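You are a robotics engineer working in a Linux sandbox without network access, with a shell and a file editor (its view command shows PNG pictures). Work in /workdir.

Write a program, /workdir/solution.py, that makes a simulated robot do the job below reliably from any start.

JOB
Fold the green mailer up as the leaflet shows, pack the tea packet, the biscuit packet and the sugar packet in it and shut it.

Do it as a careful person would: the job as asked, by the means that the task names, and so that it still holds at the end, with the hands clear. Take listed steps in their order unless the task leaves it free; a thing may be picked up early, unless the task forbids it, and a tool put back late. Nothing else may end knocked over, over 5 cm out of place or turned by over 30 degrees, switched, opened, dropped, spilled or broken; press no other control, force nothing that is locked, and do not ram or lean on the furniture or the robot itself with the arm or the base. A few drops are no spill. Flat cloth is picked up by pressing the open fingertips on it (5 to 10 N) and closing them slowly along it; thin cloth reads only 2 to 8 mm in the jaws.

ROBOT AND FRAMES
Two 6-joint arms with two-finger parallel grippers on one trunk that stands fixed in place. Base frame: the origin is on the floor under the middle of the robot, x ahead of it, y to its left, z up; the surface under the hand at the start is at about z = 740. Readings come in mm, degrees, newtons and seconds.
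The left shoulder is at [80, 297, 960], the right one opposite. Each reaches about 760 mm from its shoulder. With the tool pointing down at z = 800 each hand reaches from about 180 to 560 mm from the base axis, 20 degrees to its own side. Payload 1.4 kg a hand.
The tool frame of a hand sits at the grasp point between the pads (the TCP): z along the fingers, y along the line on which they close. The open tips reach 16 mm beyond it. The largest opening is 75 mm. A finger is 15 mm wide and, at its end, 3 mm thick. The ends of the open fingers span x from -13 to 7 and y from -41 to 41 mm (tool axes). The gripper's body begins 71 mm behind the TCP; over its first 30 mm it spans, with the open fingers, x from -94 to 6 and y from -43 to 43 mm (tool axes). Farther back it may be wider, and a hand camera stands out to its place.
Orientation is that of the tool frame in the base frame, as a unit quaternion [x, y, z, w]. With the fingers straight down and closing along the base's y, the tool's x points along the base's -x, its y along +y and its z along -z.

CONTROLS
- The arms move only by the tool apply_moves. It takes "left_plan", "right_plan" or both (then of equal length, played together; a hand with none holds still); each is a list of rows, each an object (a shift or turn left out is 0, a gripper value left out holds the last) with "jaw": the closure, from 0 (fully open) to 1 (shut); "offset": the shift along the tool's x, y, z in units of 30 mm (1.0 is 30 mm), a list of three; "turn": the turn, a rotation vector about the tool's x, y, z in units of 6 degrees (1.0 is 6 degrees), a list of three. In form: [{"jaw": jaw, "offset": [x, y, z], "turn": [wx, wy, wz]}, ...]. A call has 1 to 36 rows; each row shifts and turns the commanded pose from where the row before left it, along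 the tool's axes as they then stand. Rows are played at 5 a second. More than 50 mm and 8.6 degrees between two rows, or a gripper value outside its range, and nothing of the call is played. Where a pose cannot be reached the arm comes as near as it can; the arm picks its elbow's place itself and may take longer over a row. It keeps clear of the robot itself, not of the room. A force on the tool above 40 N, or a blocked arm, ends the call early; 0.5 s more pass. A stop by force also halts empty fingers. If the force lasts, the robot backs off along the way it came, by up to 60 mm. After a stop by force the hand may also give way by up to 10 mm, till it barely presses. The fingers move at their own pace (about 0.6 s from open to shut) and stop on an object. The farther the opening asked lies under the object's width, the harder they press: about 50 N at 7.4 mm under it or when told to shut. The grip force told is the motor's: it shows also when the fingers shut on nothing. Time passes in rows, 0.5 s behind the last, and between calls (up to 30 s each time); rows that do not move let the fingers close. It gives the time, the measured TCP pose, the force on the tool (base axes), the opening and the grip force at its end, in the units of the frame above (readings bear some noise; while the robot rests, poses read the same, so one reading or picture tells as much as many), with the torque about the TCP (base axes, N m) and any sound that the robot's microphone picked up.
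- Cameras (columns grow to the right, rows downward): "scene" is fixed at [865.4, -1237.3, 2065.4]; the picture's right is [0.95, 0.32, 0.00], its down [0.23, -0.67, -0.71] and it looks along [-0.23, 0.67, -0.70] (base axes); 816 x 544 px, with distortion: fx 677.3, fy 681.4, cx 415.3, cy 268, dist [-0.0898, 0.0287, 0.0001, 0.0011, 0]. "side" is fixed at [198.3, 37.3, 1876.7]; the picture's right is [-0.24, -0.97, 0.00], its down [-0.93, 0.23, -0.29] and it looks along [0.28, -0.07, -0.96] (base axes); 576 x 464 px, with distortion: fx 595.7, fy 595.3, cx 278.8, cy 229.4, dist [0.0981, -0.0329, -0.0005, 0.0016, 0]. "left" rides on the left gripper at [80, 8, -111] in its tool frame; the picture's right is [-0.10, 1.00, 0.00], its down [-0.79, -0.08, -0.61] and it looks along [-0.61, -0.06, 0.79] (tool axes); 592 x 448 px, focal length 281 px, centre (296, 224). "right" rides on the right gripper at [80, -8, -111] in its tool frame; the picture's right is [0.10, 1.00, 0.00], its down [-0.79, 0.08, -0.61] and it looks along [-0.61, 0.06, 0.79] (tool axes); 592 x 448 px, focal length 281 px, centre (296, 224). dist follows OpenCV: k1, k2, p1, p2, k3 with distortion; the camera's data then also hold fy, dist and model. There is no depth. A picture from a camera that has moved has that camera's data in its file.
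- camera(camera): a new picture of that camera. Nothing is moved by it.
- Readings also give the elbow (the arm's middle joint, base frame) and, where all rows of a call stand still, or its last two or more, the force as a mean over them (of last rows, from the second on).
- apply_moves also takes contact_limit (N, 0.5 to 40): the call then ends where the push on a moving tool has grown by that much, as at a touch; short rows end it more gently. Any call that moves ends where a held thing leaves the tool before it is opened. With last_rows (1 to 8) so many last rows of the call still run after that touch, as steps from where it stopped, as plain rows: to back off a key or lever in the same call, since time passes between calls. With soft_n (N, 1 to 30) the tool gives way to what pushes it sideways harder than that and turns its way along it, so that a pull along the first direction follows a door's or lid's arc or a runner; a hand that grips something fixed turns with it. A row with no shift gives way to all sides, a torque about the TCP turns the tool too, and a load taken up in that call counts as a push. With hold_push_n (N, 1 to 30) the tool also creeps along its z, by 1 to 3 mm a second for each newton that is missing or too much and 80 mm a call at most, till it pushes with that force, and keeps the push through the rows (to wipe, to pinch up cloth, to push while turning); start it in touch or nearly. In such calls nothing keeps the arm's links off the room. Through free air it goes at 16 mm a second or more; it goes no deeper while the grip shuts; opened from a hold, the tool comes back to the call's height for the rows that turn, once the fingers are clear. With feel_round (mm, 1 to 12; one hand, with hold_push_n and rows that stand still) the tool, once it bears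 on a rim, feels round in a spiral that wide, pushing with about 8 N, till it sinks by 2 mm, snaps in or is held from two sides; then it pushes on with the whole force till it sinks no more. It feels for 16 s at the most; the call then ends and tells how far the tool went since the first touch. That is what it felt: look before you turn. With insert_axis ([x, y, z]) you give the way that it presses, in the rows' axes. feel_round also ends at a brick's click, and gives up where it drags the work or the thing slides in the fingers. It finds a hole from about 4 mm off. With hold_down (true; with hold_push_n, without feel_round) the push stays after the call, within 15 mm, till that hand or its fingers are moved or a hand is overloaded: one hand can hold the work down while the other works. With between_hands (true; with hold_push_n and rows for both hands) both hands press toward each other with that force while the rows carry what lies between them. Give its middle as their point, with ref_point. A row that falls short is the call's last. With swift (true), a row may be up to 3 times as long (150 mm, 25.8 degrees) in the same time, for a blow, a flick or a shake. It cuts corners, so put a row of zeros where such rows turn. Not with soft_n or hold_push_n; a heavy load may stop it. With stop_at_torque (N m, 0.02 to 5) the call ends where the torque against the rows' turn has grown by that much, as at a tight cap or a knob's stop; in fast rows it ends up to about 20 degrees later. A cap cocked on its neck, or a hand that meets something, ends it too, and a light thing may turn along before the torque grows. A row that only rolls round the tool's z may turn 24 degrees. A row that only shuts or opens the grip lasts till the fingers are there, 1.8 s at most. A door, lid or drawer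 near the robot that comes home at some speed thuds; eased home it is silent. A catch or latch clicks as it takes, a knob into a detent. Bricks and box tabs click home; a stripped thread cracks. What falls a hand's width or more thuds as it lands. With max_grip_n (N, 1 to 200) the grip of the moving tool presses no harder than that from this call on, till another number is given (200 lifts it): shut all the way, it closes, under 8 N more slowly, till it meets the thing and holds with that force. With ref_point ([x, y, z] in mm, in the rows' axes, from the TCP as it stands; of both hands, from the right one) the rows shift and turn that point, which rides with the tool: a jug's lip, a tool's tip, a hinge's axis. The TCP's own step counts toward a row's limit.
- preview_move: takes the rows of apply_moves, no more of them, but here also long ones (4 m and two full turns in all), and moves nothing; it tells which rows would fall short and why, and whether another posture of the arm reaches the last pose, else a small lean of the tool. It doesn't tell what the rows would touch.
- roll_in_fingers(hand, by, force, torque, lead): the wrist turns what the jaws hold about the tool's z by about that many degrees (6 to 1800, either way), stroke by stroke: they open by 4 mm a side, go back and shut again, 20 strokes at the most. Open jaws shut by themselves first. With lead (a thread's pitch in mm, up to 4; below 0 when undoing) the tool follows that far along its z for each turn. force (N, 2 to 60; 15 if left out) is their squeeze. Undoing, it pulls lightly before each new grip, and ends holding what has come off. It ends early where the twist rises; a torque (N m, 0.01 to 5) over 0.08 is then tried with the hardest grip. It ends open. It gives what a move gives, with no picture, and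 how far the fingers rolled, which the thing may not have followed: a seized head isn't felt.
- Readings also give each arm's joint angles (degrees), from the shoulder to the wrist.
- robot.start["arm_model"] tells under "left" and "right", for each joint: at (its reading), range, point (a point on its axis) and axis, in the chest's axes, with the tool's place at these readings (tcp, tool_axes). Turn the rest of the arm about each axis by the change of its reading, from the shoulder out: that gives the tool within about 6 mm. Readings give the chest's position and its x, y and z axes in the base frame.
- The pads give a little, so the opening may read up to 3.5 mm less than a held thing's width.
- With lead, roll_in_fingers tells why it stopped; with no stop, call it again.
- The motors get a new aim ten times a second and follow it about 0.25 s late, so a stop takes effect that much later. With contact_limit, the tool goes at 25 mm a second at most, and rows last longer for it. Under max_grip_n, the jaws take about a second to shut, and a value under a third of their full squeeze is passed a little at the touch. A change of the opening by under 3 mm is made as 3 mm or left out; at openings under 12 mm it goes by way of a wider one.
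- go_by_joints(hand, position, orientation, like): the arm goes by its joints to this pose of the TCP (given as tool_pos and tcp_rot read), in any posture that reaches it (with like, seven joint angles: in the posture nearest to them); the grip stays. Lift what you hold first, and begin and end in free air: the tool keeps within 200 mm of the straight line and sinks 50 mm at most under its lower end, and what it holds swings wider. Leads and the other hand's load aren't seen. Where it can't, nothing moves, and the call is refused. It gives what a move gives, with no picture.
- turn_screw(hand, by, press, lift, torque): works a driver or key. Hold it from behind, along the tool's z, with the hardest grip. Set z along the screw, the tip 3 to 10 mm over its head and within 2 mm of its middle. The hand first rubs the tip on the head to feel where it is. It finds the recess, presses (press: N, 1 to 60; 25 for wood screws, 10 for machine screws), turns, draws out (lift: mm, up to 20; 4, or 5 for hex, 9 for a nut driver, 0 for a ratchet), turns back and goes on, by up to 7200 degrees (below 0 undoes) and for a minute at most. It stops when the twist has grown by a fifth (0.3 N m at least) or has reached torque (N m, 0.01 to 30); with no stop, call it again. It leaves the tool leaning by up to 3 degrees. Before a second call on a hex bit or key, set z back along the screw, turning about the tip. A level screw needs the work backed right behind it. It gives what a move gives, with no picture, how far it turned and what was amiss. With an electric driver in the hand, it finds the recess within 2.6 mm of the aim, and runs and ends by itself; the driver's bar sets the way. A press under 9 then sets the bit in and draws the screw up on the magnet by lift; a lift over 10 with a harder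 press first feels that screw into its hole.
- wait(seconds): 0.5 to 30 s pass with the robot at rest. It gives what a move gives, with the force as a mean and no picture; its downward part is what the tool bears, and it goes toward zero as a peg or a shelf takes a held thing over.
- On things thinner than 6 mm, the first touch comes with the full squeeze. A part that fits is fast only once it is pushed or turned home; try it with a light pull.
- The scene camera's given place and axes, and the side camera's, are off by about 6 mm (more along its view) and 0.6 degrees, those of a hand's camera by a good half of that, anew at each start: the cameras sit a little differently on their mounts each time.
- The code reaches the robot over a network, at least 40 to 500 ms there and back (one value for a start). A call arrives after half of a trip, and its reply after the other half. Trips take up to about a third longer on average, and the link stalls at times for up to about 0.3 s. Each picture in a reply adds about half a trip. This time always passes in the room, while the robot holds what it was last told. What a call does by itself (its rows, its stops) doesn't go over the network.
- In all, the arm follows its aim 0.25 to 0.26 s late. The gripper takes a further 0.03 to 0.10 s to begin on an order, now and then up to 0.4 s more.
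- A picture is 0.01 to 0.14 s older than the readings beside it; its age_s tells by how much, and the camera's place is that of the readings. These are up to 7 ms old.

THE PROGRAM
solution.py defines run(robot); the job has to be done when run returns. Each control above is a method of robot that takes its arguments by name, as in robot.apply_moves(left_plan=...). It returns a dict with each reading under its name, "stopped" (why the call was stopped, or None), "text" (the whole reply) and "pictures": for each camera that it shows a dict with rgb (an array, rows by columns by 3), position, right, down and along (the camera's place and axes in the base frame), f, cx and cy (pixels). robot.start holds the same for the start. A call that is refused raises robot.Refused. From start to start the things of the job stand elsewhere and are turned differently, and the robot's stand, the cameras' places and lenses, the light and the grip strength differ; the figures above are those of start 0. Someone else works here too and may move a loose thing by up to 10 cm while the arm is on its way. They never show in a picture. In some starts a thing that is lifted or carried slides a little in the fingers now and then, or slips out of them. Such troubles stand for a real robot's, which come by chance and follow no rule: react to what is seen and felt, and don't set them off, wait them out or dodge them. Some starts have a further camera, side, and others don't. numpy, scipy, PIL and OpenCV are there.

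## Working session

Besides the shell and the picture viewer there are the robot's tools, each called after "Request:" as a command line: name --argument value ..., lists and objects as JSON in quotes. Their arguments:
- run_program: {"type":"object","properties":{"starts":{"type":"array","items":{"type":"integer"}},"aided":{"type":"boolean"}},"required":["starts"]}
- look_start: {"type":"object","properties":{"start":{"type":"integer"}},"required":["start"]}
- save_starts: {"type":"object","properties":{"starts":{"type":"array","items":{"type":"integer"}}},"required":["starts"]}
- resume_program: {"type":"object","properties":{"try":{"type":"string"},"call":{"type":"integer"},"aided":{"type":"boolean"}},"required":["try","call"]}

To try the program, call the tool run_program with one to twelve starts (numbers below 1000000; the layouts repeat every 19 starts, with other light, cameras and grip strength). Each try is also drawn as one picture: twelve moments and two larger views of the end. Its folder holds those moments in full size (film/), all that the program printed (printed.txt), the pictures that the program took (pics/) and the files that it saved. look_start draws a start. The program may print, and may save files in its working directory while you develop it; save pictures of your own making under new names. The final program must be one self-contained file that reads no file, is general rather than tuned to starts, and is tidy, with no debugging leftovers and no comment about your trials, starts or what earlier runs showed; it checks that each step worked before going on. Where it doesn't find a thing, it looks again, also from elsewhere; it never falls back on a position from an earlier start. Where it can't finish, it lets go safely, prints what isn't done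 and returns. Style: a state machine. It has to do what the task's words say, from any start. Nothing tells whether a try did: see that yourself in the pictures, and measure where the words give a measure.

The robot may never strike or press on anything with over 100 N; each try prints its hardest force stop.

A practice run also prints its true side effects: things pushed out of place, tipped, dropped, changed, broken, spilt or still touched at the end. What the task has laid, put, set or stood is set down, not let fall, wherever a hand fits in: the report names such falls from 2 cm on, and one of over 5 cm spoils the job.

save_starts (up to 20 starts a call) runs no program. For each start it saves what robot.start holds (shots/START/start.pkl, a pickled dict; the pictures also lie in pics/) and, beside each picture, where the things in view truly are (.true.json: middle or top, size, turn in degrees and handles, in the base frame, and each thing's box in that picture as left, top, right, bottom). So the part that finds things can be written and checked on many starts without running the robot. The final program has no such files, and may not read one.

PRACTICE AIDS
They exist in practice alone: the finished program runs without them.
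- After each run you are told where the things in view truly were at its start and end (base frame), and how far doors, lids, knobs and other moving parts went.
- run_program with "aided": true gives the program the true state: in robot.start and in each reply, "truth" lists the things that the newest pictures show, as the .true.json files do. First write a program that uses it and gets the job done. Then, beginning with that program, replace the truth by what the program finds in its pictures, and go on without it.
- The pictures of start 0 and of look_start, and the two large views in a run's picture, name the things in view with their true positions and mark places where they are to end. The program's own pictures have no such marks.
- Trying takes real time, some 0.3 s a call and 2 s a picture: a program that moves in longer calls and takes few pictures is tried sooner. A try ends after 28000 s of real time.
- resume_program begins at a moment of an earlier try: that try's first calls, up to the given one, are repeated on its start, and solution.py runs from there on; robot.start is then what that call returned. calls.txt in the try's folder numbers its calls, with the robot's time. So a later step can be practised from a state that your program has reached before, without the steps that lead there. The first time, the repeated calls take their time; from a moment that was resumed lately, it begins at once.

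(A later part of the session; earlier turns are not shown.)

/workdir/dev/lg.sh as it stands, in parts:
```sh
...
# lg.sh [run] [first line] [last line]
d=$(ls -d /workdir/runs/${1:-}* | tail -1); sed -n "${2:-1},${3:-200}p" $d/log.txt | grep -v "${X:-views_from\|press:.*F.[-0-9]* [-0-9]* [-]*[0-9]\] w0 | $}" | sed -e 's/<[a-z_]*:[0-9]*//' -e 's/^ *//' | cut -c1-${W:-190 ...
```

```bash
cd /workdir; grep -E "^[A-Za-z]|^  (LOOK|CAL)|^    !" runs/083_start1/log.txt | cut -c1-260 | sed -e 's/clock.*//' | tail -n +18
```

```text
  LOOK 0.4s 101 conf 0.91 box (430.0, 45.0, 742.0, -41.0, 0) err [-6.2  0. ] -0.7 | 
STATE calibrate call 101 t 157 
  CAL 122 conf 0.86 box (430.0, 45.0, 742.0, -41.0, 0) err [-6.2  0.4] -0.6 | 
STATE back_wall call 122 t 182 
STATE back_wall call 140 t 211 
  LOOK 0.4s 143 conf 0.92 box (430.0, 46.0, 742.0, -41.0, 0) err [-7.1 -1.1] -0.5 | RFear=22
STATE back_wall call 158 t 245 
  LOOK 0.5s 161 conf 0.92 box (429.0, 45.0, 742.0, -42.0, 0) err [-6.4  1.1] -0.1 | fron=25 RFear=17
STATE back_wall call 175 t 294 
  LOOK 0.5s 178 conf 0.97 box (427.0, 44.0, 741.0, -42.0, 0) err [-6.6 -0.1] -0.4 | fron=27 back=54 RFear=17
STATE back_wall call 190 t 340 
  LOOK 0.6s 193 conf 0.92 box (426.0, 41.0, 741.0, -40.0, 0) err [-5.  -0.8] 0.1 | fron=21 back=85 LBear=-14 RFear=17 RBear?=-14(+6) Rwing?=-42(+22)
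STATE front_wall call 193 t 344 
    ! 201 stopped in row 6 (right hand): the force on the tool passed its limit at 40 N (the readings are from after the stop); the commanded pose is now the measured one
STATE front_wall call 208 t 398 
  LOOK 0.6s 211 conf 0.97 box (438.0, 50.0, 741.0, -33.0, 0) err [-4.4  0.8] 0.1 | fron=51 back=80 LBear=-14 RFear=17 RBear?=-14 Rwing?=-42(+20)
STATE front_wall call 223 t 451 
  LOOK 0.6s 226 conf 0.98 box (451.0, 60.0, 741.0, -25.0, 0) err [-4.5  0.5] 0.2 | fron=56 back=78 LBear=-13 RFear?=17 RBear?=-13 Rwing=-22
STATE front_wall call 238 t 504 
  LOOK 0.6s 241 conf 0.94 box (453.0, 60.0, 741.0, -24.0, 0) err [-4.2  0.3] -0.6 | fron=90 back=77 LFear=-22 LBear=-13 RFear?=-19 RBear?=-13 Rwing=-22
STATE square_up call 241 t 506 
STATE square_up call 253 t 532 
  LOOK 0.4s 256 conf 0.97 box (416.0, 9.0, 741.0, -90.0, 0) err [-4.2 -1. ] -0.0 | fron?=88 back?=76 LFear=-22 LBear=-13 RFear=-19 RBear?=-13 Rwing=-22
STATE square_up call 267 t 556 
  LOOK 0.4s 270 conf 0.96 box (412.0, 7.0, 741.0, -91.0, 0) err [-4.4 -0.7] -0.2 | fron?=88 back?=76 LFear=-22 LBear=-13 RFear=-19 RBear?=-13 Rwing=-22
STATE ears call 270 t 561 
STATE ears call 295 t 616 
  LOOK 1.0s 298 conf 0.95 box (413.0, 7.0, 741.0, -91.0, 0) err [-4.5  0.5] -0.1 | fron?=86 back?=77 LFear=-22 LBear?=-13 RFear=80 RBear=72 Rwing=-22
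STATE ears call 323 t 679 
  LOOK 1.1s 326 conf 0.93 box (414.0, 7.0, 741.0, -91.0, 0) err [-4.2 -0.7] -0.2 | fron?=86 back?=80 LFear=82 LBear=74 RFear=80 RBear?=72 Rwing=-22
STATE side_walls call 326 t 684 
STATE side_walls call 344 t 728 
  LOOK 1.0s 347 conf 0.91 box (420.0, 5.0, 741.0, -92.0, 0) err [-3.7 -1.6] -0.6 | fron?=89 back?=75 Loute=48 LFear=86 LBear?=91(-18) RFear=80 RBear=72 Rwing=-22
STATE side_walls call 353 t 745 
  LOOK 0.3s 356 conf 0.93 box (421.0, 5.0, 741.0, -92.0, 0) err [-3.4 -0.9] -0.0 | fron?=89 back?=85 Loute=43 LFear=85 LBear=80 RFear=80 RBear?=72 Rwing=-22
    ! 388 heard: click, click
STATE side_walls call 389 t 813 
  LOOK 0.9s 392 conf 0.90 box (427.0, 15.0, 741.0, -94.0, 0) err [-3.5  0.8] -0.2 | fron?=89 back?=88 Loute=90 Lrim=79 Linne=100(-45) LFear=90 LBear?=90 RFear=80 RBear=72 Rwing=-22
STATE side_walls call 404 t 837 
  LOOK 0.4s 407 conf 0.95 box (409.0, 5.0, 741.0, -91.0, 0) err [-4.3 -1.2] 0.1 | fron?=89 back?=88 Loute=90 Lrim=79(-28) Linne=100(-6) LFear=90 LBear=90 RFear=80 RBear=72 Rwing=-22
STATE side_walls call 425 t 881 
  LOOK 0.9s 428 conf 0.95 box (413.0, 7.0, 741.0, -91.0, 0) err [-2.9 -0.3] 0.0 | fron?=88 back?=87 Loute=90 Lrim=77(-28) Linne=102(-7) LFear=90 LBear=90 Route=47 Rrim=8(+6) RFear=85 RBear?=90(-6) Rwing=-22
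    ! 460 heard: click, click | stopped in row 1 (right hand): the force on the tool passed its limit at 40 N (the readings are from after the stop); the commanded pose is now the measured one
STATE side_walls call 467 t 952 
  LOOK 1.0s 470 conf 0.92 box (415.0, 2.0, 742.0, -88.0, 0) err [-3.7 -1.3] -0.6 | fron?=89 back?=89 Loute=90 Lrim=76(-26) Linne=103(-7) LFear=90 LBear=90 Route=90 Rrim=95(-13) Rinne=85(-31) RFear=90 RBear?=90 Rwing=-22
STATE fill_box call 470 t 954 
STATE fill_box call 487 t 981 
STATE fill_box call 506 t 1009 
STATE fill_box call 520 t 1032 
STATE wings call 520 t 1032 
  LOOK 0.2s 523 conf 0.92 box (416.0, 4.0, 741.0, -89.0, 0) err [-3.8 -0.9] 0.2 | fron?=89 back?=89 Loute=90 Lrim=76(-26) Linne=103(-8) LFear=90 LBear=90 Route=90 Rrim=94(+3) Rinne=86(-3) RFear=90 RBear?=90 Rwing=-22
STATE wings call 535 t 1056 
  LOOK 0.4s 538 conf 0.94 box (410.0, 4.0, 741.0, -91.0, 0) err [-3.6 -0.9] -0.3 | fron?=89 back?=89 Loute=90 Lrim=76(-25) Linne=103(-6) LFear=90 LBear=90 Route=90 Rrim=94(+4) Rinne=86(-3) RFear=90 RBear?=90 Rwing=-22
STATE wings call 560 t 1104 
  LOOK 0.6s 563 conf 0.95 box (409.0, 4.0, 741.0, -91.0, 0) err [-2.5 -0. ] -0.3 | fron?=90 back?=90 Loute=90 Lrim=76(-23) Linne=104(-6) LFear=90 LBear?=90 Route=90 Rrim=94(+5) Rinne=86 RFear=90 RBear=90 Rwing=95
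STATE wings call 584 t 1151 
  LOOK 0.6s 587 conf 0.93 box (411.0, 4.0, 741.0, -91.0, 0) err [-2.6 -1.8] -0.6 | fron?=90 back?=90 Loute=90 Lrim=75(-23) Linne=104(-6) LFear=90 LBear?=90 Lwing=94 Route=90 Rrim=93(+5) Rinne=86 RFear=90 RBear=90 Rwing=94
STATE tuck call 587 t 1156 
STATE tuck call 602 t 1204 
  LOOK 0.6s 605 conf 0.92 box (413.0, 6.0, 741.0, -92.0, 0) err [-3.4 -1.2] 0.0 | fron?=90 back?=90 tuck=53 Loute=90 Lrim=75(-22) Linne=104(-6) LFear=90 LBear?=90 Lwing=93 Route=90 Rrim=93(+4) Rinne=86 RFear=90 RBear?=90 Rwing=94
STATE lid call 605 t 1209 
STATE lid call 624 t 1274 
  LOOK 1.1s 627 conf 0.88 box (413.0, 6.0, 741.0, -92.0, 0) err [-3.6 -1.1] -0.1 | fron?=89 back?=91 lid?=91 tuck?=88 Loute=90 Lrim=75(-22) Linne=104(-4) LFear=90 LBear=90 Lwing=93 Route=90 Rrim=93(+4) Rinne=86 RFear=90 RBear?=90 Rwing=94
END 627 t 1278 18:05:38 {'find the flat mailer': 1, 'put the tea packet aside': 1, 'put the sugar packet aside': 1, 'put the biscuit packet aside': 1, 'move the blank into place': 5, 'measure the arms against the blank': 1, 'lift a corner of the blank': 1, 'br
```

```bash
cd /workdir; for s in 1 8; do echo "=== $s"; awk '/^STATE front_wall/{c++} /^STATE square/{c=9} c==2||c==3' runs/083_start$s/log.txt | grep -v "views_from\|press" | sed -e 's/<[a-z_]*:[0-9]*//' -e 's/^ *//' | cut -c1-200 | head -26; done;  awk '/^STATE front_wall/{c++} /^STATE square/{c=9} c==3' runs/083_start4/log.txt | grep -v "views_from\|press" | sed -e 's/<[a-z_]*:[0-9]*//' -e 's/^ *//' | cut -c1-200 | head -16; grep -n "def front2\|def front\|def bend" dev/steps.py
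```

```text
=== 1
STATE front_wall call 208 t 398 clock 17:38:43
LOOK 0.6s 211 conf 0.97 box (438.0, 50.0, 741.0, -33.0, 0) err [-4.4  0.8] 0.1 | fron=51 back=80 LBear=-14 RFear=17 RBear?=-14 Rwing?=-42(+20)
212 bend_front_wall:1373  r at[36 -137 111] e[6 5 0] F[-2 -2 0] w0 | 
216 bend_front_wall:1375  r at[16 -105 40] e[1 0 0] F[0 -2 2] w0 | 
217 bend_front_wall:1376  r at[16 -61 64] e[1 2 3] F[-1 -5 2] w0 l at[9 20 11] e[-6 -4 3] F[3 3 19] w0 | fron=93
218 bend_front_wall:1376  r at[7 -55 35] e[-8 -23 -20] F[-2 -13 3] w0 l at[9 19 11] e[-6 -5 4] F[3 5 17] w0 | Route=-3 fron=106 box(439,50,743,-33,1)
219 bend_front_wall:1376  r at[13 -44 7] e[-2 -33 -31] F[1 -17 9] w0 l at[8 32 11] e[-7 8 3] F[1 1 14] w0 | Route=0 fron=62 box(451,60,742,-25,0)
220 bend_front_wall:1376  r at[13 -44 6] e[-2 -36 -27] F[2 -22 16] w0 l at[8 31 11] e[-7 7 3] F[1 1 14] w0 | 
221 wait 25 w0,0 | 
222 bend_front_wall:1379  r at[15 -84 54] e[0 -1 -3] F[2 1 -2] w0 l at[9 33 10] e[-6 9 3] F[3 -1 17] w0 | back=78 fron=56
223 bend_front_wall:1380  l at[31 -6 70] e[1 -1 0] F[-3 0 -1] w0 | 
STATE front_wall call 223 t 451 clock 17:40:19
LOOK 0.6s 226 conf 0.98 box (451.0, 60.0, 741.0, -25.0, 0) err [-4.5  0.5] 0.2 | fron=56 back=78 LBear=-13 RFear?=17 RBear?=-13 Rwing=-22
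227 bend_front_wall:1373  r at[33 -141 108] e[3 1 -3] F[-3 -1 0] w0 | 
231 bend_front_wall:1375  r at[16 -100 45] e[1 1 0] F[-3 -2 2] w0 | 
232 bend_front_wall:1376  r at[15 -59 65] e[0 4 4] F[-3 -5 1] w0 l at[9 18 11] e[-6 -6 3] F[3 4 18] w0 | fron=94
233 bend_front_wall:1376  r at[16 -32 53] e[1 0 -2] F[-1 -6 2] w0 l at[8 18 11] e[-7 -6 4] F[2 4 18] w0 | RFear=2 fron=122
234 bend_front_wall:1376  r at[16 -15 39] e[1 -4 1] F[-3 -9 9] w0 l at[7 22 11] e[-8 -2 3] F[3 -1 17] w0 | RFear=-16 fron=142 LFear=-14
235 bend_front_wall:1376  r at[16 -12 36] e[1 -4 3] F[-1 -10 11] w0 l at[7 22 11] e[-8 -2 3] F[3 0 16] w0 | RFear=-27 fron=146 LFear=-26
236 wait 25 w0,0 | RFear=-43 fron=151 LFear=-43 box(453,60,741,-24,0)
237 bend_front_wall:1379  r at[15 -83 55] e[0 -1 -2] F[2 2 -3] w0 l at[7 23 11] e[-8 -1 4] F[4 -1 20] w0 | RFear=-19 fron=90 LFear=-22
238 bend_front_wall:1380  l at[30 -3 72] e[0 2 2] F[-2 0 -2] w0 | 
=== 8
STATE front_wall call 181 t 346 clock 17:36:50
LOOK 0.7s 184 conf 0.97 box (431.0, 65.0, 741.0, -44.0, 0) err [-7.  -3.7] 0.7 | fron=50 back=80 LBear=-12 RFear=16 RBear?=-12 Rwing?=-43(+21)
185 bend_front_wall:1373  r at[33 -134 116] e[3 7 5] F[1 0 1] w0 | 
189 bend_front_wall:1375  r at[14 -104 39] e[-1 0 -2] F[0 -2 2] w0 | 
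190 bend_front_wall:1376  r at[16 -59 64] e[1 5 3] F[-1 -5 1] w0 l at[9 20 9] e[-6 -4 2] F[2 4 16] w0 | fron=96
191 bend_front_wall:1376  r at[14 -31 51] e[-1 1 -4] F[-1 -7 3] w0 l at[9 20 9] e[-6 -4 1] F[0 5 13] w0 | fron=125 RFear=1 box(432,66,741,-43,0)
192 bend_front_wall:1376  r at[15 -13 42] e[0 -2 3] F[0 -11 12] w0 l at[10 22 9] e[-5 -2 2] F[0 4 15] w0 | fron=141 RFear=-14 LFear=-13 box(435,68,741,-42,0)
193 bend_front_wall:1376  r at[15 -7 40] e[0 1 6] F[2 -13 12] w0 l at[12 23 8] e[-3 -1 1] F[-1 4 12] w0 | fron=145 RFear=-22 LFear=-21 box(436,71,741,-41,0)
194 wait 25 w0,0 | RFear=-27 LFear=-26
195 bend_front_wall:1379  r at[14 -81 57] e[-1 2 -1] F[0 2 -2] w0 l at[12 28 9] e[-3 4 2] F[2 0 17] w0 | fron=87 RFear=-4 LFear=-11
196 bend_front_wall:1380  l at[34 -5 70] e[4 0 0] F[-3 1 -1] w0 | 
STATE front_wall call 196 t 399 clock 17:38:13
LOOK 0.6s 199 conf 0.94 box (437.0, 72.0, 741.0, -40.0, 0) err [-7.  -5.1] 0.2 | fron=87 back=80 LFear=-11 LBear=-12 RFear=-4(-3) RBear?=-12 Rwing?=-43(+21)
STATE front_wall call 172 t 395 clock 17:38:15
LOOK 0.6s 175 conf 0.98 box (446.0, 63.0, 741.0, -33.0, 0) err [-1.1 -4.8] -0.2 | fron=58 back=77 lid=-6 LBear=-13 RFear=16 RBear?=-13 Rwing?=-31(+16)
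176 bend_front_wall:1373  r at[32 -141 108] e[2 0 -3] F[-1 -1 1] w0 | 
180 bend_front_wall:1375  r at[15 -100 45] e[0 0 -1] F[-2 -2 2] w0 | 
181 bend_front_wall:1376  r at[15 -61 63] e[0 2 2] F[-2 -4 0] w0 l at[8 22 12] e[-7 -2 4] F[3 4 20] w0 | fron=93
182 bend_front_wall:1376  r at[4 -47 42] e[-11 -15 -14] F[-2 -11 5] w0 l at[9 21 13] e[-6 -3 6] F[2 6 20] w0 | fron=113 Route=-5 box(448,62,744,-33,1)
! 183 stopped in row 5 (left hand): the force on the tool passed its limit at 40 N (the readings are from after the stop); the commanded pose is now the measured one
! 186 stopped in row 8 (left hand): the force on the tool passed its limit at 40 N (the readings are from after the stop); the commanded pose is now the measured one
188 bend_front_wall:1376  r at[9 -26 32] e[0 0 0] F[0 0 1] w0 l at[12 26 11] e[0 0 0] F[0 0 -1] w0 | LFear=-6 fron=137 RFear=-7 Route=0 box(452,67,741,-32,0)
188 bend_front_wall:1376  r at[9 -26 32] e[0 0 0] F[0 0 1] w0 l at[12 26 11] e[0 0 0] F[0 0 -1] w0 | 
front_wall: stopped in row 8 (left hand): the force on the tool passed its limit at 40 N (the readings are from after the stop); the commanded pose is now the measured one
191 back_off:1867  l at[14 33 10] e[2 7 0] F[1 2 0] w25 r at[8 -23 42] e[0 3 10] F[-1 -3 2] w25 | LFear=-3 RFear=-3 box(450,64,741,-29,0)
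192 back_off:1868  l at[45 18 61] e[-2 0 2] F[-3 1 -1] w25 r at[23 -71 70] e[0 1 2] F[1 3 -2] w25 | LFear=-1 fron=79 RFear=2 box(453,67,741,-28,0)
123:def front(b):
137:def front2(b,o=(55,-75,-90)):
```

```bash
cd /workdir; awk '/^STATE back_wall/{c++} /^STATE front_wall/{c=9} c==3||c==4' runs/083_start12/log.txt | grep -v "views_from" | sed -e 's/<[a-z_]*:[0-9]*//' -e 's/^ *//' | cut -c1-200; echo; awk '/^STATE side_walls/{c++} c>=3' runs/083_start8/log.txt | grep -v "views_from" | sed -e 's/<[a-z_]*:[0-9]*//' -e 's/^ *//' | cut -c1-220
```

```text
STATE back_wall call 127 t 199 clock 17:32:10
LOOK 0.5s 130 conf 0.91 box (422.0, 51.0, 741.0, -50.0, 0) err [-6.3  2. ] -0.2 | fron=24 RFear=17
131 break_back_crease:1327  r at[53 -136 95] e[2 3 5] F[1 -1 0] w62 | 
132 press:1223  l at[30 103 44] e[0 -1 -3] F[3 -3 0] w0 | 
133 press:1224  l at[31 104 7] e[1 0 2] F[1 -1 3] w0 | 
134 press:1225  l at[29 103 8] e[-1 -1 0] F[-1 1 15] w0 | 
135 break_back_crease:1329  r at[50 -139 39] e[-1 -1 0] F[1 -2 3] w62 | 
136 break_back_crease:1331  r at[51 -79 39] e[0 -1 -1] F[0 -1 3] w62 | 
137 break_back_crease:1332  r at[52 153 155] e[1 -2 -2] F[-1 -5 2] w62 | fron=37 back=116 box(487,105,795,-50,116)
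138 wait 8 w0,62 | 
139 break_back_crease:1335  r at[48 49 157] e[1 -5 -1] F[-1 -6 -1] w69 | fron=30 back=71 box(453,76,798,-50,71)
140 break_back_crease:1336  r at[56 -1 143] e[1 -2 -2] F[1 5 0] w34 | back=60 box(445,70,793,-50,60)
141 break_back_crease:1337  l at[229 133 100] e[-1 3 0] F[0 3 -1] w0 | 
142 break_back_crease:1339  r at[55 -95 25] e[0 -1 0] F[-1 0 2] w31 | fron=28 box(420,49,741,-50,0)
143 break_back_crease:1340  r at[70 -146 52] e[1 -1 -2] F[-1 2 -2] w31 | 
STATE back_wall call 143 t 249 clock 17:33:41
LOOK 0.5s 146 conf 0.95 box (420.0, 49.0, 741.0, -50.0, 0) err [-6.4  1.7] -0.4 | fron=28 back=54 RFear=18
147 bend_back_wall:1353  r at[21 -68 70] e[1 2 0] F[-1 -2 2] w0 l at[195 150 77] e[0 0 -3] F[0 -3 1] w0 | 
148 press:1223  r at[-1 -33 28] e[-1 -2 -2] F[0 -2 1] w0 | 
149 press:1224  r at[2 -29 8] e[2 2 5] F[-1 -2 3] w0 | fron=20
150 press:1225  r at[-1 -26 9] e[-1 5 4] F[1 -2 15] w0 | 
151 bend_back_wall:1355  l at[53 126 53] e[-2 2 -2] F[1 -5 1] w0 | 
152 bend_back_wall:1357  l at[56 21 73] e[1 -8 -8] F[0 4 -1] w0 | back=124
153 bend_back_wall:1357  l at[56 6 62] e[1 9 3] F[5 9 5] w0 | RBear=-2 back=136 LBear=-2 lid=-7
154 bend_back_wall:1357  l at[55 2 56] e[0 13 15] F[9 10 16] w0 | back=141 LBear=-12 lid=-13 Rwing=-20
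155 bend_back_wall:1357  l at[53 -2 49] e[-2 11 23] F[9 9 19] w0 | fron=19 back=145 LBear=-22 lid=-17 Rwing=-32
156 wait 15 w0,0 | back=147 LBear=-29 lid=-22
157 bend_back_wall:1360  l at[55 81 81] e[0 0 -2] F[0 -3 2] w0 | RBear=-14 back=85 LBear=-14 lid=-8
158 bend_back_wall:1361  l at[223 52 111] e[-2 2 1] F[-1 2 0] w0 | 

STATE side_walls call 296 t 615 clock 17:43:54
LOOK 0.3s 299 conf 0.93 box (413.0, 14.0, 741.0, -90.0, 0) err [-5.8 -5.1] -0.2 | fron?=88 back?=84 Loute=41 LFear=83 LBear=79 RFear=84 RBear?=74 Rwing=-22
300 roll_side:1523  l at[222 14 128] e[2 -3 -2] F[-2 -2 0] w64 | 
301 take_wall:1394  r at[45 -62 117] e[0 -1 -1] F[2 -2 0] w44 | 
302 take_wall:1396  r at[46 -62 42] e[1 -1 -2] F[0 0 1] w44 | 
303 grip:855  r at[44 -59 44] e[-1 2 1] F[-1 1 -2] w10 | 
304 wait 0.5 w64,2 | box(416,15,742,-90,0)
306 roll_side:1525  r at[43 -56 45] e[-2 5 1] F[0 0 20] w2 | fron=90 back=82
307 roll_side:1526  l at[218 15 50] e[1 -2 -1] F[0 0 1] w64 | LBear=77
308 roll_side:1528  l at[120 12 104] e[-1 -5 -4] F[1 2 0] w64 r at[42 -57 45] e[-3 3 1] F[2 -1 18] w2 | LFear=90 Loute=89 LBear=89
309 roll_side:1528  l at[93 7 93] e[6 -6 -8] F[3 0 -1] w64 r at[41 -58 45] e[-4 3 1] F[2 0 18] w2 | Linne=13 Lrim=44 LBear=92
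310 roll_side:1529  l at[88 4 79] e[0 -7 -1] F[5 -2 4] w64 r at[42 -57 45] e[-3 4 2] F[1 0 18] w2 | Linne=20 Lrim=64 LBear=95 back=78
311 roll_side:1529  l at[71 2 57] e[-11 -8 -1] F[2 -2 2] w64 r at[41 -56 45] e[-4 4 2] F[2 0 18] w2 | Linne=48 Lrim=68 LBear=93
312 roll_side:1529  l at[69 0 33] e[-16 -6 -1] F[1 -3 3] w56 r at[41 -58 45] e[-4 3 1] F[2 0 17] w2 | Linne=76 Lrim=63 LBear=89
! 313 stopped in row 7 (left hand): the held thing left the tool; the commanded pose is now the measured one
316 roll_side:1530  r at[42 -58 45] e[-3 3 1] F[2 0 17] w2 | Linne=104 Lrim=54
317 roll_side:1530  l at[80 4 22] e[-10 -4 -3] F[0 0 3] w30 | Linne=106
317 roll_side:1530  l at[80 4 22] e[-10 -4 -3] F[0 0 3] w30 | 
318 roll_side:1532  r at[42 -59 45] e[-3 1 2] F[1 -1 0] w2 | back=80
319 grip:855  r at[46 -63 42] e[1 -2 -1] F[-1 2 -1] w36 | 
321 grip:855  l at[82 4 20] e[-8 -4 -5] F[0 -1 2] w8 | Linne=121 Lrim=58 box(414,7,743,-91,1)
323 rise:866  r at[45 -56 101] e[0 4 6] F[0 0 -1] w36 | 
324 make_room:998  r at[339 -120 190] e[0 -4 0] F[-1 -2 0] w0 | 
325 grip:855  l at[82 4 20] e[-8 -4 -5] F[0 -1 6] w8 | back=82
327 seat_side:1548  l at[78 7 19] e[-12 -1 -2] F[-1 -3 19] w8 | Linne=120 Lrim=60
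328 seat_side:1548  l at[77 7 17] e[-13 -1 -4] F[-1 -6 24] w8 | 
329 seat_side:1548  l at[77 6 15] e[-13 -2 -6] F[-1 -5 25] w8 | 
330 seat_side:1548  l at[77 6 14] e[-13 -2 -7] F[-2 -4 26] w8 | 
331 seat_side:1548  l at[77 6 14] e[-13 -2 -7] F[-1 -6 27] w8 | Linne=118 Lrim=62
332 seat_side:1548  l at[76 6 13] e[-14 -2 -8] F[0 -5 28] w8 | 
333 grip:855  l at[91 1 7] e[1 -7 -14] F[1 0 30] w30 | Linne=112 Lrim=68 box(415,15,768,-91,16)
334 wait 0.5 w30,0 | Linne=110 Lrim=70
335 seat_side:1552  l at[92 11 22] e[2 3 1] F[0 2 -2] w30 | Linne=104 Lrim=58 box(417,28,742,-94,0)
336 rise:866  l at[92 5 94] e[2 -3 -1] F[0 0 -2] w30 | fron=87 Lrim=55 box(408,32,790,-93,20)
STATE side_walls call 336 t 689 clock 17:46:30
LOOK 2.5s 345 conf 0.06 box (324.0, 165.0, 964.0, -90.0, 42) err [ 426.3 -378.3] -73.8 | fron=85(+3) back=82(-18) Loute=90 Lrim=60(-54) Linne=120(-115) LFear=90 LBear=90 RFear=84 RBear=74 Rwing?=-22
GIVEUP side_walls GiveUp('the mailer is not in a shape that can be recognised')
END 345 t 698 17:46:52 {'find the flat mailer': 1, 'put the tea packet aside': 1, 'put the biscuit packet aside': 1, 'put the sugar packet aside': 1, 'move the blank into place': 2, 'measure the arms against the blank': 
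```

```bash
cd /workdir; awk '/^STATE side_walls/{c++} /^STATE fill/{c=99} c>=1&&c<90' runs/083_start1/log.txt | grep -v "views_from\|grip:\|take_wall" | sed -e 's/<[a-z_]*:[0-9]*//' -e 's/^ *//' | cut -c1-190; ls runs/083_start8/pics | tail -40 | tr '\n' ' '
```

```text
STATE side_walls call 326 t 684 clock 17:46:24
327 raise_side:1485  l at[286 6 89] e[1 0 -1] F[-1 -2 0] w0 | 
331 wait 0.5 w0,2 | fron=89
333 raise_side:1493  r at[58 -54 58] e[5 1 -4] F[-2 2 -1] w2 | Route=7 fron=91 box(419,-1,761,-93,9)
334 raise_side:1494  l at[212 9 23] e[0 3 -2] F[2 2 -2] w0 | 
335 raise_side:1495  r at[45 -58 44] e[0 1 0] F[1 0 16] w2 | Loute=13 Lrim=7 Linne=6 Route=1 box(418,3,742,-93,0)
336 raise_side:1497  l at[206 18 56] e[1 1 -4] F[2 2 -3] w64 r at[45 -58 44] e[0 1 0] F[1 1 19] w2 | Loute=32 Lrim=11 Linne=10 fron=90 LFear=84
337 raise_side:1497  l at[118 17 105] e[-3 0 -3] F[0 3 -1] w64 r at[44 -58 44] e[-1 2 1] F[3 1 18] w2 | LBear=88 Loute=85 Lrim=7 Linne=6 LFear=89
338 raise_side:1498  l at[102 13 101] e[1 -3 -7] F[2 -1 -1] w64 r at[45 -58 44] e[0 2 1] F[2 0 18] w2 | LBear=91 Loute=90 Lrim=14 Linne=11
339 wait 5 w64,2 | 
340 raise_side:1500  l at[241 17 89] e[1 0 -1] F[0 0 -1] w64 r at[45 -58 44] e[0 2 1] F[1 0 18] w2 | back=74 Loute=49 Lrim=1 Linne=1 LFear=86
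341 let_go:1402  r at[45 -57 46] e[0 2 2] F[1 0 -1] w2 | box(420,5,742,-92,1)
344 rise:866  r at[44 -59 101] e[-1 0 6] F[1 1 -2] w36 | 
STATE side_walls call 344 t 728 clock 17:47:47
LOOK 1.0s 347 conf 0.91 box (420.0, 5.0, 741.0, -92.0, 0) err [-3.7 -1.6] -0.6 | fron?=89 back?=75 Loute=48 LFear=86 LBear?=91(-18) RFear=80 RBear=72 Rwing=-22
348 right_back_wall:1511  r at[76 2 99] e[4 0 -1] F[1 -4 1] w60 | 
349 right_back_wall:1512  r at[76 7 86] e[4 -1 0] F[1 -3 1] w60 | 
351 right_back_wall:1514  r at[69 13 76] e[-3 5 6] F[2 -2 13] w60 | RBear=76
352 right_back_wall:1515  r at[71 -7 72] e[-1 -2 4] F[1 2 8] w60 | back=92 RBear=72
353 right_back_wall:1516  r at[71 -7 95] e[-1 -2 3] F[0 1 -2] w60 | back=85
STATE side_walls call 353 t 745 clock 17:48:10
LOOK 0.3s 356 conf 0.93 box (421.0, 5.0, 741.0, -92.0, 0) err [-3.4 -0.9] -0.0 | fron?=89 back?=85 Loute=43 LFear=85 LBear=80 RFear=80 RBear?=72 Rwing=-22
357 roll_side:1523  l at[222 17 127] e[2 0 -3] F[-3 -2 -1] w64 | 
361 wait 0.5 w64,2 | back=82 box(425,5,741,-92,0)
363 roll_side:1525  r at[43 -58 44] e[-2 2 1] F[0 1 19] w2 | 
364 roll_side:1526  l at[217 21 51] e[1 4 0] F[0 0 2] w64 | LBear=78
365 roll_side:1528  l at[119 15 104] e[-2 -2 -4] F[1 3 -1] w64 r at[42 -59 45] e[-3 2 2] F[3 -1 18] w2 | LBear=89 Loute=89 LFear=90
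366 roll_side:1528  l at[93 12 94] e[5 -2 -8] F[2 0 0] w64 r at[42 -58 45] e[-3 2 2] F[3 -2 18] w2 | LBear=92 Lrim=43 Linne=13
367 roll_side:1529  l at[87 9 79] e[-1 -2 -1] F[2 -2 4] w64 r at[42 -58 45] e[-3 3 2] F[2 1 19] w2 | back=79 LBear=94 Lrim=64 Linne=21
368 roll_side:1529  l at[71 6 56] e[-11 -3 -2] F[1 -2 4] w64 r at[42 -58 45] e[-3 3 2] F[1 1 17] w2 | Lrim=70 Linne=46
369 roll_side:1529  l at[70 2 31] e[-16 -4 -2] F[3 -2 3] w56 r at[42 -58 45] e[-3 2 2] F[3 0 17] w2 | LBear=89 Lrim=67 Linne=73
370 roll_side:1530  l at[81 6 23] e[-9 -2 -2] F[0 -1 4] w29 | Lrim=62 Linne=100
371 roll_side:1532  r at[45 -59 45] e[0 1 2] F[0 -1 -2] w2 | 
376 rise:866  r at[44 -57 100] e[-1 3 5] F[0 2 -1] w36 | 
377 make_room:998  r at[340 -116 192] e[2 -1 2] F[-1 -3 -1] w0 | 
380 seat_side:1548  l at[81 11 22] e[-9 3 1] F[0 -5 23] w9 | 
381 seat_side:1548  l at[81 10 19] e[-9 2 -2] F[0 -7 28] w9 | 
382 seat_side:1548  l at[81 9 17] e[-9 1 -4] F[0 -5 30] w9 | 
383 seat_side:1548  l at[81 9 17] e[-9 1 -4] F[0 -9 33] w9 | Lrim=63 box(425,-2,744,-93,2)
384 seat_side:1548  l at[82 9 17] e[-8 1 -4] F[-1 -7 31] w9 | 
385 seat_side:1548  l at[81 10 17] e[-9 2 -4] F[0 -7 34] w9 | Linne=116
387 wait 0.5 w32,0 | back=83 Lrim=77 Linne=103
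! 388 heard: click, click
388 seat_side:1552  l at[95 13 21] e[5 5 0] F[0 1 -1] w30 | back=88 Lrim=79 Linne=100 box(427,15,741,-94,0)
389 rise:866  l at[91 10 96] e[1 2 1] F[1 1 -2] w30 | 
STATE side_walls call 389 t 813 clock 17:51:11
LOOK 0.9s 392 conf 0.90 box (427.0, 15.0, 741.0, -94.0, 0) err [-3.5  0.8] -0.2 | fron?=89 back?=88 Loute=90 Lrim=79 Linne=100(-45) LFear=90 LBear?=90 RFear=80 RBear=72 Rwing=-22
393 make_room:998  l at[303 -155 190] e[0 1 0] F[-2 -2 -1] w0 | 
398 wait 0.5 w0,2 | box(429,15,742,-94,0)
400 slide_box:1413  r at[48 -78 49] e[2 2 1] F[-2 2 0] w3 | box(409,5,742,-91,0)
401 let_go:1402  r at[37 -60 48] e[2 0 -1] F[4 -3 0] w3 | 
404 rise:866  r at[37 -58 100] e[2 2 5] F[2 -1 -2] w30 | 
STATE side_walls call 404 t 837 clock 17:51:59
LOOK 0.4s 407 conf 0.95 box (409.0, 5.0, 741.0, -91.0, 0) err [-4.3 -1.2] 0.1 | fron?=89 back?=88 Loute=90 Lrim=79(-28) Linne=100(-6) LFear=90 LBear=90 RFear=80 RBear=72 Rwing=-22
408 raise_side:1485  r at[288 6 89] e[3 0 -1] F[-2 -2 1] w0 | 
414 raise_side:1493  l at[100 -1 42] e[2 4 1] F[-2 3 0] w9 | box(412,9,760,-91,12)
415 raise_side:1494  r at[213 7 23] e[1 1 -2] F[1 3 -2] w0 | 
416 raise_side:1495  l at[91 -3 42] e[1 2 0] F[1 -1 10] w9 | Route=12 Rinne=6 Rrim=7 box(411,8,742,-90,0)
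417 raise_side:1497  r at[209 16 54] e[4 -2 -6] F[2 2 -2] w64 l at[92 -3 42] e[2 2 0] F[3 -1 11] w9 | back=86 Route=22 Rinne=14 Rrim=19
418 raise_side:1497  r at[122 12 103] e[1 -5 -5] F[2 0 -2] w64 l at[91 -3 42] e[1 2 0] F[2 -2 11] w9 | RBear=88 Route=81 Rinne=6 Rrim=14 RFear=89
419 raise_side:1498  r at[102 9 102] e[1 -7 -6] F[3 -1 -1] w64 l at[92 -4 41] e[2 1 -1] F[2 -1 10] w9 | RBear=90 Route=90 Rrim=17
420 wait 5 w9,64 | 
421 raise_side:1500  r at[243 16 90] e[3 -1 -1] F[0 1 -2] w64 l at[92 -3 41] e[2 2 -1] F[-1 0 11] w9 | Rinne=1 Rrim=8
422 let_go:1402  l at[91 -1 44] e[1 4 2] F[0 -1 0] w9 | Linne=102 box(413,7,743,-91,0)
425 rise:866  l at[90 -2 99] e[0 3 4] F[1 0 -1] w36 | 
STATE side_walls call 425 t 881 clock 17:53:16
LOOK 0.9s 428 conf 0.95 box (413.0, 7.0, 741.0, -91.0, 0) err [-2.9 -0.3] 0.0 | fron?=88 back?=87 Loute=90 Lrim=77(-28) Linne=102(-7) LFear=90 LBear=90 Route=47 Rrim=8(+6) RFear=85 RBear?=90
429 roll_side:1523  r at[223 16 126] e[3 -2 -5] F[-2 -3 1] w64 | RBear=84
435 roll_side:1525  l at[88 -3 42] e[-2 2 0] F[0 0 10] w9 | 
436 roll_side:1526  r at[218 17 50] e[1 0 -2] F[1 0 1] w64 | 
437 roll_side:1528  r at[120 14 104] e[-1 -3 -4] F[1 0 -1] w64 l at[87 -4 42] e[-3 1 0] F[2 -1 12] w9 | RBear=89 Route=86 RFear=89
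438 roll_side:1528  r at[94 6 92] e[7 -8 -9] F[4 -3 3] w64 l at[87 -4 42] e[-3 1 0] F[1 0 12] w9 | Route=90 Rinne=12 Rrim=43
439 roll_side:1529  r at[88 4 75] e[0 -7 -5] F[4 -2 2] w64 l at[86 -4 42] e[-4 1 0] F[1 0 12] w9 | Rrim=82
440 roll_side:1529  r at[72 3 54] e[-10 -6 -3] F[1 -2 2] w64 l at[86 -4 42] e[-4 1 0] F[1 -1 12] w9 | Rinne=18 Rrim=99
441 roll_side:1529  r at[70 3 31] e[-16 -3 -2] F[2 -2 3] w56 l at[87 -4 42] e[-3 1 0] F[1 0 13] w9 | Rinne=41
442 roll_side:1530  r at[79 5 21] e[-11 -3 -4] F[-1 -1 3] w30 | Rinne=63
443 roll_side:1532  l at[89 -3 43] e[-1 2 1] F[1 -1 -1] w9 | 
447 wait 0.5 w36,16 | Rinne=101 Rrim=73 box(415,12,741,-90,0)
448 wait 0.5 w36,9 | Rinne=106 box(414,14,744,-90,2)
450 rise:866  l at[89 -3 99] e[-1 2 4] F[2 -1 -2] w36 | 
451 make_room:998  l at[323 -129 190] e[2 -4 0] F[-1 -2 -1] w0 | 
454 seat_side:1548  r at[77 10 22] e[-13 2 1] F[-1 -5 21] w9 | Rrim=74
455 seat_side:1548  r at[79 8 17] e[-11 0 -4] F[0 -5 26] w9 | 
456 seat_side:1548  r at[78 8 17] e[-12 0 -4] F[1 -6 29] w9 | 
457 seat_side:1548  r at[78 9 17] e[-12 1 -4] F[0 -6 30] w9 | Rinne=104 Rrim=76
458 seat_side:1548  r at[78 9 17] e[-12 1 -4] F[0 -7 31] w9 | back=88 box(416,13,745,-90,2)
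459 seat_side:1548  r at[78 10 17] e[-12 2 -4] F[0 -9 33] w9 | Rinne=101 Rrim=80
! 460 heard: click, click | stopped in row 1 (right hand): the force on the tool passed its limit at 40 N (the readings are from after the stop); the commanded pose is now the measured one
466 seat_side:1552  r at[91 10 20] e[1 2 -1] F[2 0 -2] w29 | box(415,2,742,-88,0)
467 rise:866  r at[92 7 96] e[2 -1 1] F[0 0 -2] w29 | 
STATE side_walls call 467 t 952 clock 17:55:37
LOOK 1.0s 470 conf 0.92 box (415.0, 2.0, 742.0, -88.0, 0) err [-3.7 -1.3] -0.6 | fron?=89 back?=89 Loute=90 Lrim=76(-26) Linne=103(-7) LFear=90 LBear=90 Route=90 Rrim=95(-13) Rinne=85(-31) R
219_left.json 219_left.png 220_right.json 220_right.png 236_left.json 236_left.png 237_right.json 237_right.png 252_left.json 252_left.png 253_right.json 253_right.png 285_left.json 285_left.png 286_right.json 286_right.png 314_left.json 314_left.png 315_right.json 315_right.png 335_left.json 335_left.png 336_right.json 336_right.png 344_left.json 344_left.png 345_right.json 345_right.png 386_left.json 386_left.png 387_right.json 387_right.png 389_left.json 389_left.png 390_right.json 390_right.png 392_left.json 392_left.png 393_right.json 393_right.png 
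```

```bash
cd /workdir; grep -A12 "break_front_crease" runs/083_start12/log.txt | grep "break_front\|wait" | sed -e 's/<[a-z_]*:[0-9]*//' -e 's/^ *//' | cut -c1-170;  awk '/^STATE side_walls/{c++} c>=1&&c<3' runs/083_start8/log.txt | grep -v "views_from\|grip:\|take_wall" | sed -e 's/<[a-z_]*:[0-9]*//' -e 's/^ *//' | cut -c1-190
```

```text
113 break_front_crease:1294  r at[138 -125 88] e[2 3 2] F[-2 -1 2] w59 | 
114 press:1223  l at[14 -2 44] e[-1 -2 -3] F[4 0 1] w0 | 
115 press:1224  l at[14 1 8] e[-1 1 3] F[1 -1 5] w0 | 
116 press:1225  l at[11 1 9] e[-4 1 2] F[1 0 21] w0 | 
117 break_front_crease:1296  r at[136 -127 37] e[-1 -1 -2] F[0 -2 1] w59 | 
118 break_front_crease:1297  r at[136 -127 32] e[0 -2 5] F[1 -8 10] w59 | 
119 break_front_crease:1299  r at[119 -95 35] e[-1 0 0] F[1 1 -1] w59 | 
120 break_front_crease:1300  r at[123 -96 19] e[2 -1 -2] F[-1 -1 3] w20 | 
121 grip:855  r at[125 -91 26] e[4 4 5] F[1 -1 -2] w2 | RFear=8 fron=24
123 break_front_crease:1303  r at[123 -76 39] e[2 3 1] F[0 -5 -1] w2 | fron=60
124 break_front_crease:1304  r at[125 -91 26] e[4 3 4] F[2 1 1] w2 | fron=27
125 grip:855  r at[122 -94 23] e[1 0 1] F[0 0 -3] w26 | RFear=15
127 break_front_crease:1306  r at[133 -140 48] e[0 1 -1] F[0 2 -3] w26 | RFear=17 fron=24
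138 wait 8 w0,62 | 
STATE side_walls call 271 t 556 clock 17:42:17
272 raise_side:1485  l at[287 3 90] e[2 -3 0] F[-2 -2 1] w0 | 
277 raise_side:1493  r at[55 -55 58] e[2 0 -3] F[-1 2 -1] w2 | Route=8 back=80 box(412,10,761,-91,9)
278 raise_side:1494  l at[215 5 23] e[3 -1 -2] F[1 2 -2] w0 | fron=92
279 raise_side:1495  r at[43 -57 44] e[-2 2 1] F[2 0 19] w2 | Linne=7 Lrim=8 Route=1 Loute=13 box(411,14,742,-91,0)
280 raise_side:1497  l at[207 13 58] e[2 -4 -3] F[4 3 -1] w63 r at[43 -58 44] e[-2 2 1] F[2 -1 19] w2 | fron=90 Linne=9 LFear=84 Lrim=10 Loute=34
281 raise_side:1497  l at[120 13 105] e[-1 -4 -3] F[1 3 0] w63 r at[43 -58 44] e[-2 2 1] F[4 0 19] w2 | Linne=6 LFear=89 Lrim=7 Loute=86 LBear=88
282 raise_side:1498  l at[103 11 103] e[2 -5 -5] F[3 0 -2] w63 r at[43 -58 44] e[-2 2 1] F[4 0 18] w2 | Linne=12 Lrim=15 Loute=90 LBear=91
283 wait 5 w63,2 | 
284 raise_side:1500  l at[241 15 92] e[1 -2 1] F[0 1 -2] w63 r at[43 -57 44] e[-2 2 1] F[2 -1 19] w2 | Linne=1 LFear=87 Lrim=1 Loute=48 LBear=72 back=72
285 let_go:1402  r at[43 -60 44] e[-2 0 1] F[1 1 -1] w2 | 
288 rise:866  r at[44 -58 100] e[-1 1 5] F[1 0 -1] w36 | 
STATE side_walls call 288 t 599 clock 17:43:32
LOOK 0.9s 291 conf 0.94 box (411.0, 14.0, 741.0, -91.0, 0) err [-5.4 -5.3] -0.2 | fron?=88 back?=72 Loute=48 LFear=84 LBear=71 RFear=84 RBear?=75 Rwing=-22
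292 right_back_wall:1511  r at[72 0 98] e[0 -2 -2] F[1 -3 0] w60 | 
293 right_back_wall:1512  r at[71 9 85] e[-1 1 -1] F[0 -2 1] w60 | 
294 right_back_wall:1514  r at[69 14 77] e[-3 6 7] F[1 -3 14] w60 | RBear=79 box(412,14,745,-91,3)
295 right_back_wall:1515  r at[69 -10 68] e[-3 -5 0] F[1 0 8] w60 | back=92 RBear=74 box(413,14,742,-90,0)
296 right_back_wall:1516  r at[68 -7 97] e[-4 -2 5] F[0 0 -2] w60 | back=84
```

```bash
cd /workdir; grep -l "click" runs/0[0-7]*/log.txt runs/0[0-7]*/printed.txt 2>/dev/null | tr '\n' ' '; grep -n "^def " dev/steps.py | tr '\n' ' '; ls /workdir/*.md /workdir/dev 2>/dev/null | tr '\n' ' '
```

```text
runs/057_start12/printed.txt runs/059_start12/printed.txt runs/061_start12/printed.txt 6:def up(p,dz): return np.array(p,float)+[0,0,dz] 7:def on(panel,xyz,**angles): 9:def go(b,h,way,**kw): return b.move(**{h:way},**kw) 10:def tip(b,h,pad=0,box=None): a=b.arm[h]; return (box or b.box).of(h,a.here(a.goal.force),pad) 11:def raised(a,dz): return a._replace(p=a.p+[0,0,dz],force=NONE) 12:def rise(b,hs,z=130,w=None): 17:def press(b,h,xyz,o,force,w=0,pad=0,above=40): 22:def pry(b,h,edge,radius,angle=70,push=14,o=(10,0,-90),w=40): 32:def grasps(h,c,yaw,w): 40:def lean(h,a,margin=14): 46:def shut(b,h,w,force=200): 52:def park(b,name,spot): 58:def heading(box): return np.degrees(np.arctan2(box.B[1,0],box.B[0,0])) 59:def drag(b,centre,yaw,force=9): 73:def against(b,h,panel,xy,ang,o,force,w=0,pad=0,gap=0,side=0,box=None): 76:def mixo(a,c,u): u=np.clip(u,0,1); return tuple(np.array(a,float)*(1-u)+np.array(c,float)*u) 77:def world(b,h,tilt,az,roll): 79:def flipped(box,al): 81:def ear_up(b): 88:def enter(b,x): 95:def flip(b): 110:def back(b): 123:def front(b): 132:def sweep(b,h,ways,tag='sweep',step=12,share=.8): 137:def front2(b,o=(55,-75,-90)): 143:def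 wall_aim(box,h,x,angle,r=52,w=30,force=NONE,lift=0,tilt=0,lean=None): 146:def slide(b,centre,yaw,h=R,x=35): 154:def tween(table,t): return tuple(np.interp(t,[k for k,_ in table],[v[i] for _,v in table]) for i in range(3)) 155:def ear(b,h,name,top=135,wait=5): 167:def ears(b,h): 171:def leaning(tilt,back): return rx(back)@tool(tilt,0,-90) 172:def wall_pose(c1,beta): return dict(outerR=c1,topR=beta/2,innerR=beta/2) 174:def roll_aim(b,h,c1,beta,tilt,w,f,box,gap=0,y=6,r=45,down=.4): 181:def pry_side(b,h,w=36): 192:def raise_side(b,h,w=36): 200:def roll_side(b,h): 206:def gather(b,h,force=10): 214:def tilted(box,g,pitch,roll): 217:def take_front(b,g,x=45,tilt=36): 221:def draw_back(b,h,force=10,w=60): 226:def take_side(b,g): 230:def side(b,h,first=True): 252:def seat(b,h): 259:def pack(b,name,level,tilt=27): 267:def rest(b,h): go(b,h,[raised(b.arm[h].goal,max(0,140-b.box.of(h,b.arm[h].goal)[2])),ROOM.aim(h,(290,330,190),(15,0,-60))],step=40,turn=8) 269:def hold_front(b,g,x=40,down=14): 273:def let_go(b,g,w=32,lift=60): 275:def wing(b,h,top=162,wait=3): 286:def tuck_aim(box,h,t,lid,back,w=0,r=38,x=50,tilt=60,out=0,push=0,shear=0): 289:def tuck(b,h=R,top=94,wait=20): 297:def close(b,h=R,x=10,r=46,rb=32): /workdir/dev: __pycache__ avg.py bot.py build.py cal3.py calfit.py calfit2.py common.py d.py dry.py dry2.py ed.py fm.py geo.py har.py herr.py kin.py lg.sh lib.py m.py model.py mont.py out.sh plan.py prog.py show.sh sol.sh srch.py steps.py vw.py 
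```

```bash
cd /workdir; sed -n 228,259p dev/steps.py | cut -c1-260; for r in 057 059 061; do echo == $r; grep -B7 -A2 "click" runs/${r}_start12/printed.txt | cut -c1-210 | head -40; done
```

```text
    go(b,g,A(box,w=40,lift=80),step=40,turn=8); go(b,g,A(box,w=40),step=15,tag='straddle',hold=1)
    print(shut(b,g,0,40)); return A
def side(b,h,first=True):
    g=OTHER[h]; box=b.box; o=leaning(55,18); E=lambda x,z:box.aim(h,(x,6,z),o,0)
    go(b,h,E(285,90),step=40,turn=8)
    A=take_front(b,g) if first else take_side(b,g); T=lambda u:A(tilted(box,g,5*u*first,(10 if first else 12)*u),89,w=0)
    go(b,g,[T(0),T(.5),T(1)],step=10,turn=3,tag='tilt'); b.pic('scene','tilt'+h)
    go(b,h,[E(280,28),E(255,25),E(212,25)],step=15,tag='under'); b.pic('scene','under'+h)
    go(b,g,[T(.5),T(0),A(box,89,w=0,force=(0,0,-16 if first else -8))],step=10,turn=3,tag='lower')
    box=b.box; S=lambda k,r=45:roll_aim(b,h,*k,box,r=r)
    sweep(b,h,[[S(k) for k in SIDEWAY[i:j]] for i,j in ((0,3),(3,6))],step=7)
    if first:
        sweep(b,h,[[S((90,28,34,64,2.5))],[S(k[:4]+(0,)) for k in SIDEWAY[5:1:-1]]],step=12,tag='ears in')
        go(b,g,A(box,89,w=0)); shut(b,g,36); go(b,g,A(box,89,w=36,lift=60),tag='let go'); draw_back(b,g)
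        b.pic('scene','half'+h); box=b.box; A=take_front(b,g); go(b,g,A(box,88,w=0,force=(0,0,-16)))
        sweep(b,h,[[S(k) for k in SIDEWAY[3:6]]],step=10)
    sweep(b,h,[[S(k) for k in SIDEWAY[6:8]]],step=7)
    way=[S(k[:4]+(k[4]*45/r,),r) for k,r in zip(SIDEWAY[8:14],(38,32,35,40,47,52))]
    sweep(b,h,[way[:2],way[2:4],way[4:]],step=7,share=.5)
    b.pic('scene','roll'+h); P=lambda z,w,f:box.aim(h,(90,8,z),leaning(0,34),w,f)
    go(b,h,[P(28,44,(-2,0,-4)),P(25,30,(-2,0,-4))],step=4,hold=2,tag='in')
    go(b,g,b.arm[g].goal._replace(force=NONE)); shut(b,g,36); b.clicks=0
    print(shut(b,h,0,30)); rise(b,g,130); seat(b,h)
    rise(b,h,130); print(b.ang)
def seat(b,h):
    box=b.box; A=lambda f,y=0,back=34:box.aim(h,(90,8+y,21),leaning(0,back),0,(0,.1*f,-f))
    print(shut(b,h,0,4))
    for f in (24,30,34,36,36,38):
        go(b,h,[A(f),A(f,2),A(f,-2),A(f)],tag=f'down {f}',hold=2); print(b.ang['top'+h[0].upper()])
        if b.clicks>=2: break
    shut(b,h,30); go(b,h,A(0)._replace(w=30),tag='easy')
def pack(b,name,level,tilt=27):
== 057
74.4 105.7 89.9
223 down 22 l at[90.5  1.5 19.7] e[-1.  -1.7 -0.3] F[-0.5 -2.5 24.9] w9 | [412.0, -3.0, 741.0] -92.0 0 
74.4 105.7 89.9
224 down 29 l at[92.  -1.  14.7] e[ 0.6 -4.2 -5.3] F[-1.3 -3.1 30.3] w9 | [412.0, -3.0, 741.0] -92.0 0 
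75.1 105.1 89.9
225 down 35 l at[92.3 -1.  13.5] e[ 0.9 -4.3 -6.5] F[-0.3 -4.5 35.6] w9 | [412.0, -3.0, 741.0] -92.0 0 innerL=101 topL=79
78.9 101.4 89.9
  ! heard: click, click
227 easy l at[89.5  3.6 21.8] e[-2.   0.4  1.8] F[ 2.2 -5.3  7.1] w9 | [412.0, -3.0, 741.0] -92.0 0 innerL=100 topL=80
| [412.0, -3.0, 742.0] -92.0 0 topL=79
== 059
69.7
224 down 20 l at[89.   6.5 19.4] e[-1.  -0.5 -1.6] F[ 1.3 -4.1 21.8] w9 | [402.0, -6.0, 741.0] -91.0 0 
69.7
225 down 26 l at[90.3  4.4 15.1] e[ 0.3 -2.6 -5.9] F[ 0.5 -4.7 24.8] w9 | [402.0, -6.0, 741.0] -91.0 0 innerL=109 topL=71
70.9
226 down 32 l at[91.5  3.  12.6] e[ 1.5 -4.  -8.4] F[ 1.9 -7.2 31.3] w9 | [402.0, -6.0, 741.0] -91.0 0 innerL=106 topL=74
74.5
  ! heard: click, click
227 down 36 l at[92.3  3.1 11.2] e[ 2.3 -3.9 -9.8] F[ 1.  -8.5 34.3] w9 | [402.0, -6.0, 741.0] -91.0 0 innerL=100 topL=80
79.8
== 061
243 sweep r at[120.2  12.7 104.1] e[-0.9 -4.4 -3.8] F[ 1.6  1.1 -2.5] w64 243 sweep l at[87.9 -8.9 39.4] e[-2.  -1.9 -2.6] F[ 1.  -1.2 10.8] w9 | [404.0, -6.0, 742.0] -91.0 0 fearR=89 outerR=87 topR=6 innerR=6 
244 sweep r at[91.3  6.1 93.3] e[ 3.9 -7.5 -8.1] F[ 3.6 -2.6  1.4] w64 244 sweep l at[87.6 -9.1 39.4] e[-2.4 -2.1 -2.6] F[ 1.4 -0.2 12.6] w9 | [404.0, -6.0, 742.0] -91.0 0 outerR=90 topR=40 innerR=13 bearR=90
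245 sweep r at[84.   3.8 76.4] e[-4.3 -7.1 -4.2] F[ 2.5 -2.1  2.3] w64 245 sweep l at[87.9 -9.1 38.8] e[-2.1 -2.1 -3.2] F[ 2.5 -0.5 10.5] w9 | [404.0, -6.0, 741.0] -91.0 0 topR=70
246 sweep r at[72.2  1.7 54.9] e[-9.8 -7.4 -2.8] F[ 1.6 -2.   2.3] w64 246 sweep l at[88.  -9.1 38.8] e[-2.  -2.1 -3.2] F[ 2.6 -2.  11.1] w9 | [404.0, -6.0, 741.0] -91.0 0 topR=99 innerR=11
247 sweep r at[66.8  1.4 33.8] e[-19.1  -4.6   0.6] F[ 2.5 -2.2  2. ] w56 247 sweep l at[87.8 -9.4 38.7] e[-2.1 -2.4 -3.3] F[ 1.5 -1.6 10.6] w9 | [404.0, -6.0, 741.0] -91.0 0 innerR=32
249 in r at[81.6  3.1 23.1] e[-8.5 -3.4 -1.9] F[-1.3  0.6  2.3] w30 | [404.0, -6.0, 741.0] -90.0 0 innerR=60
9.7
  ! heard: click, click
SAVED pinr call 258
9.2
```

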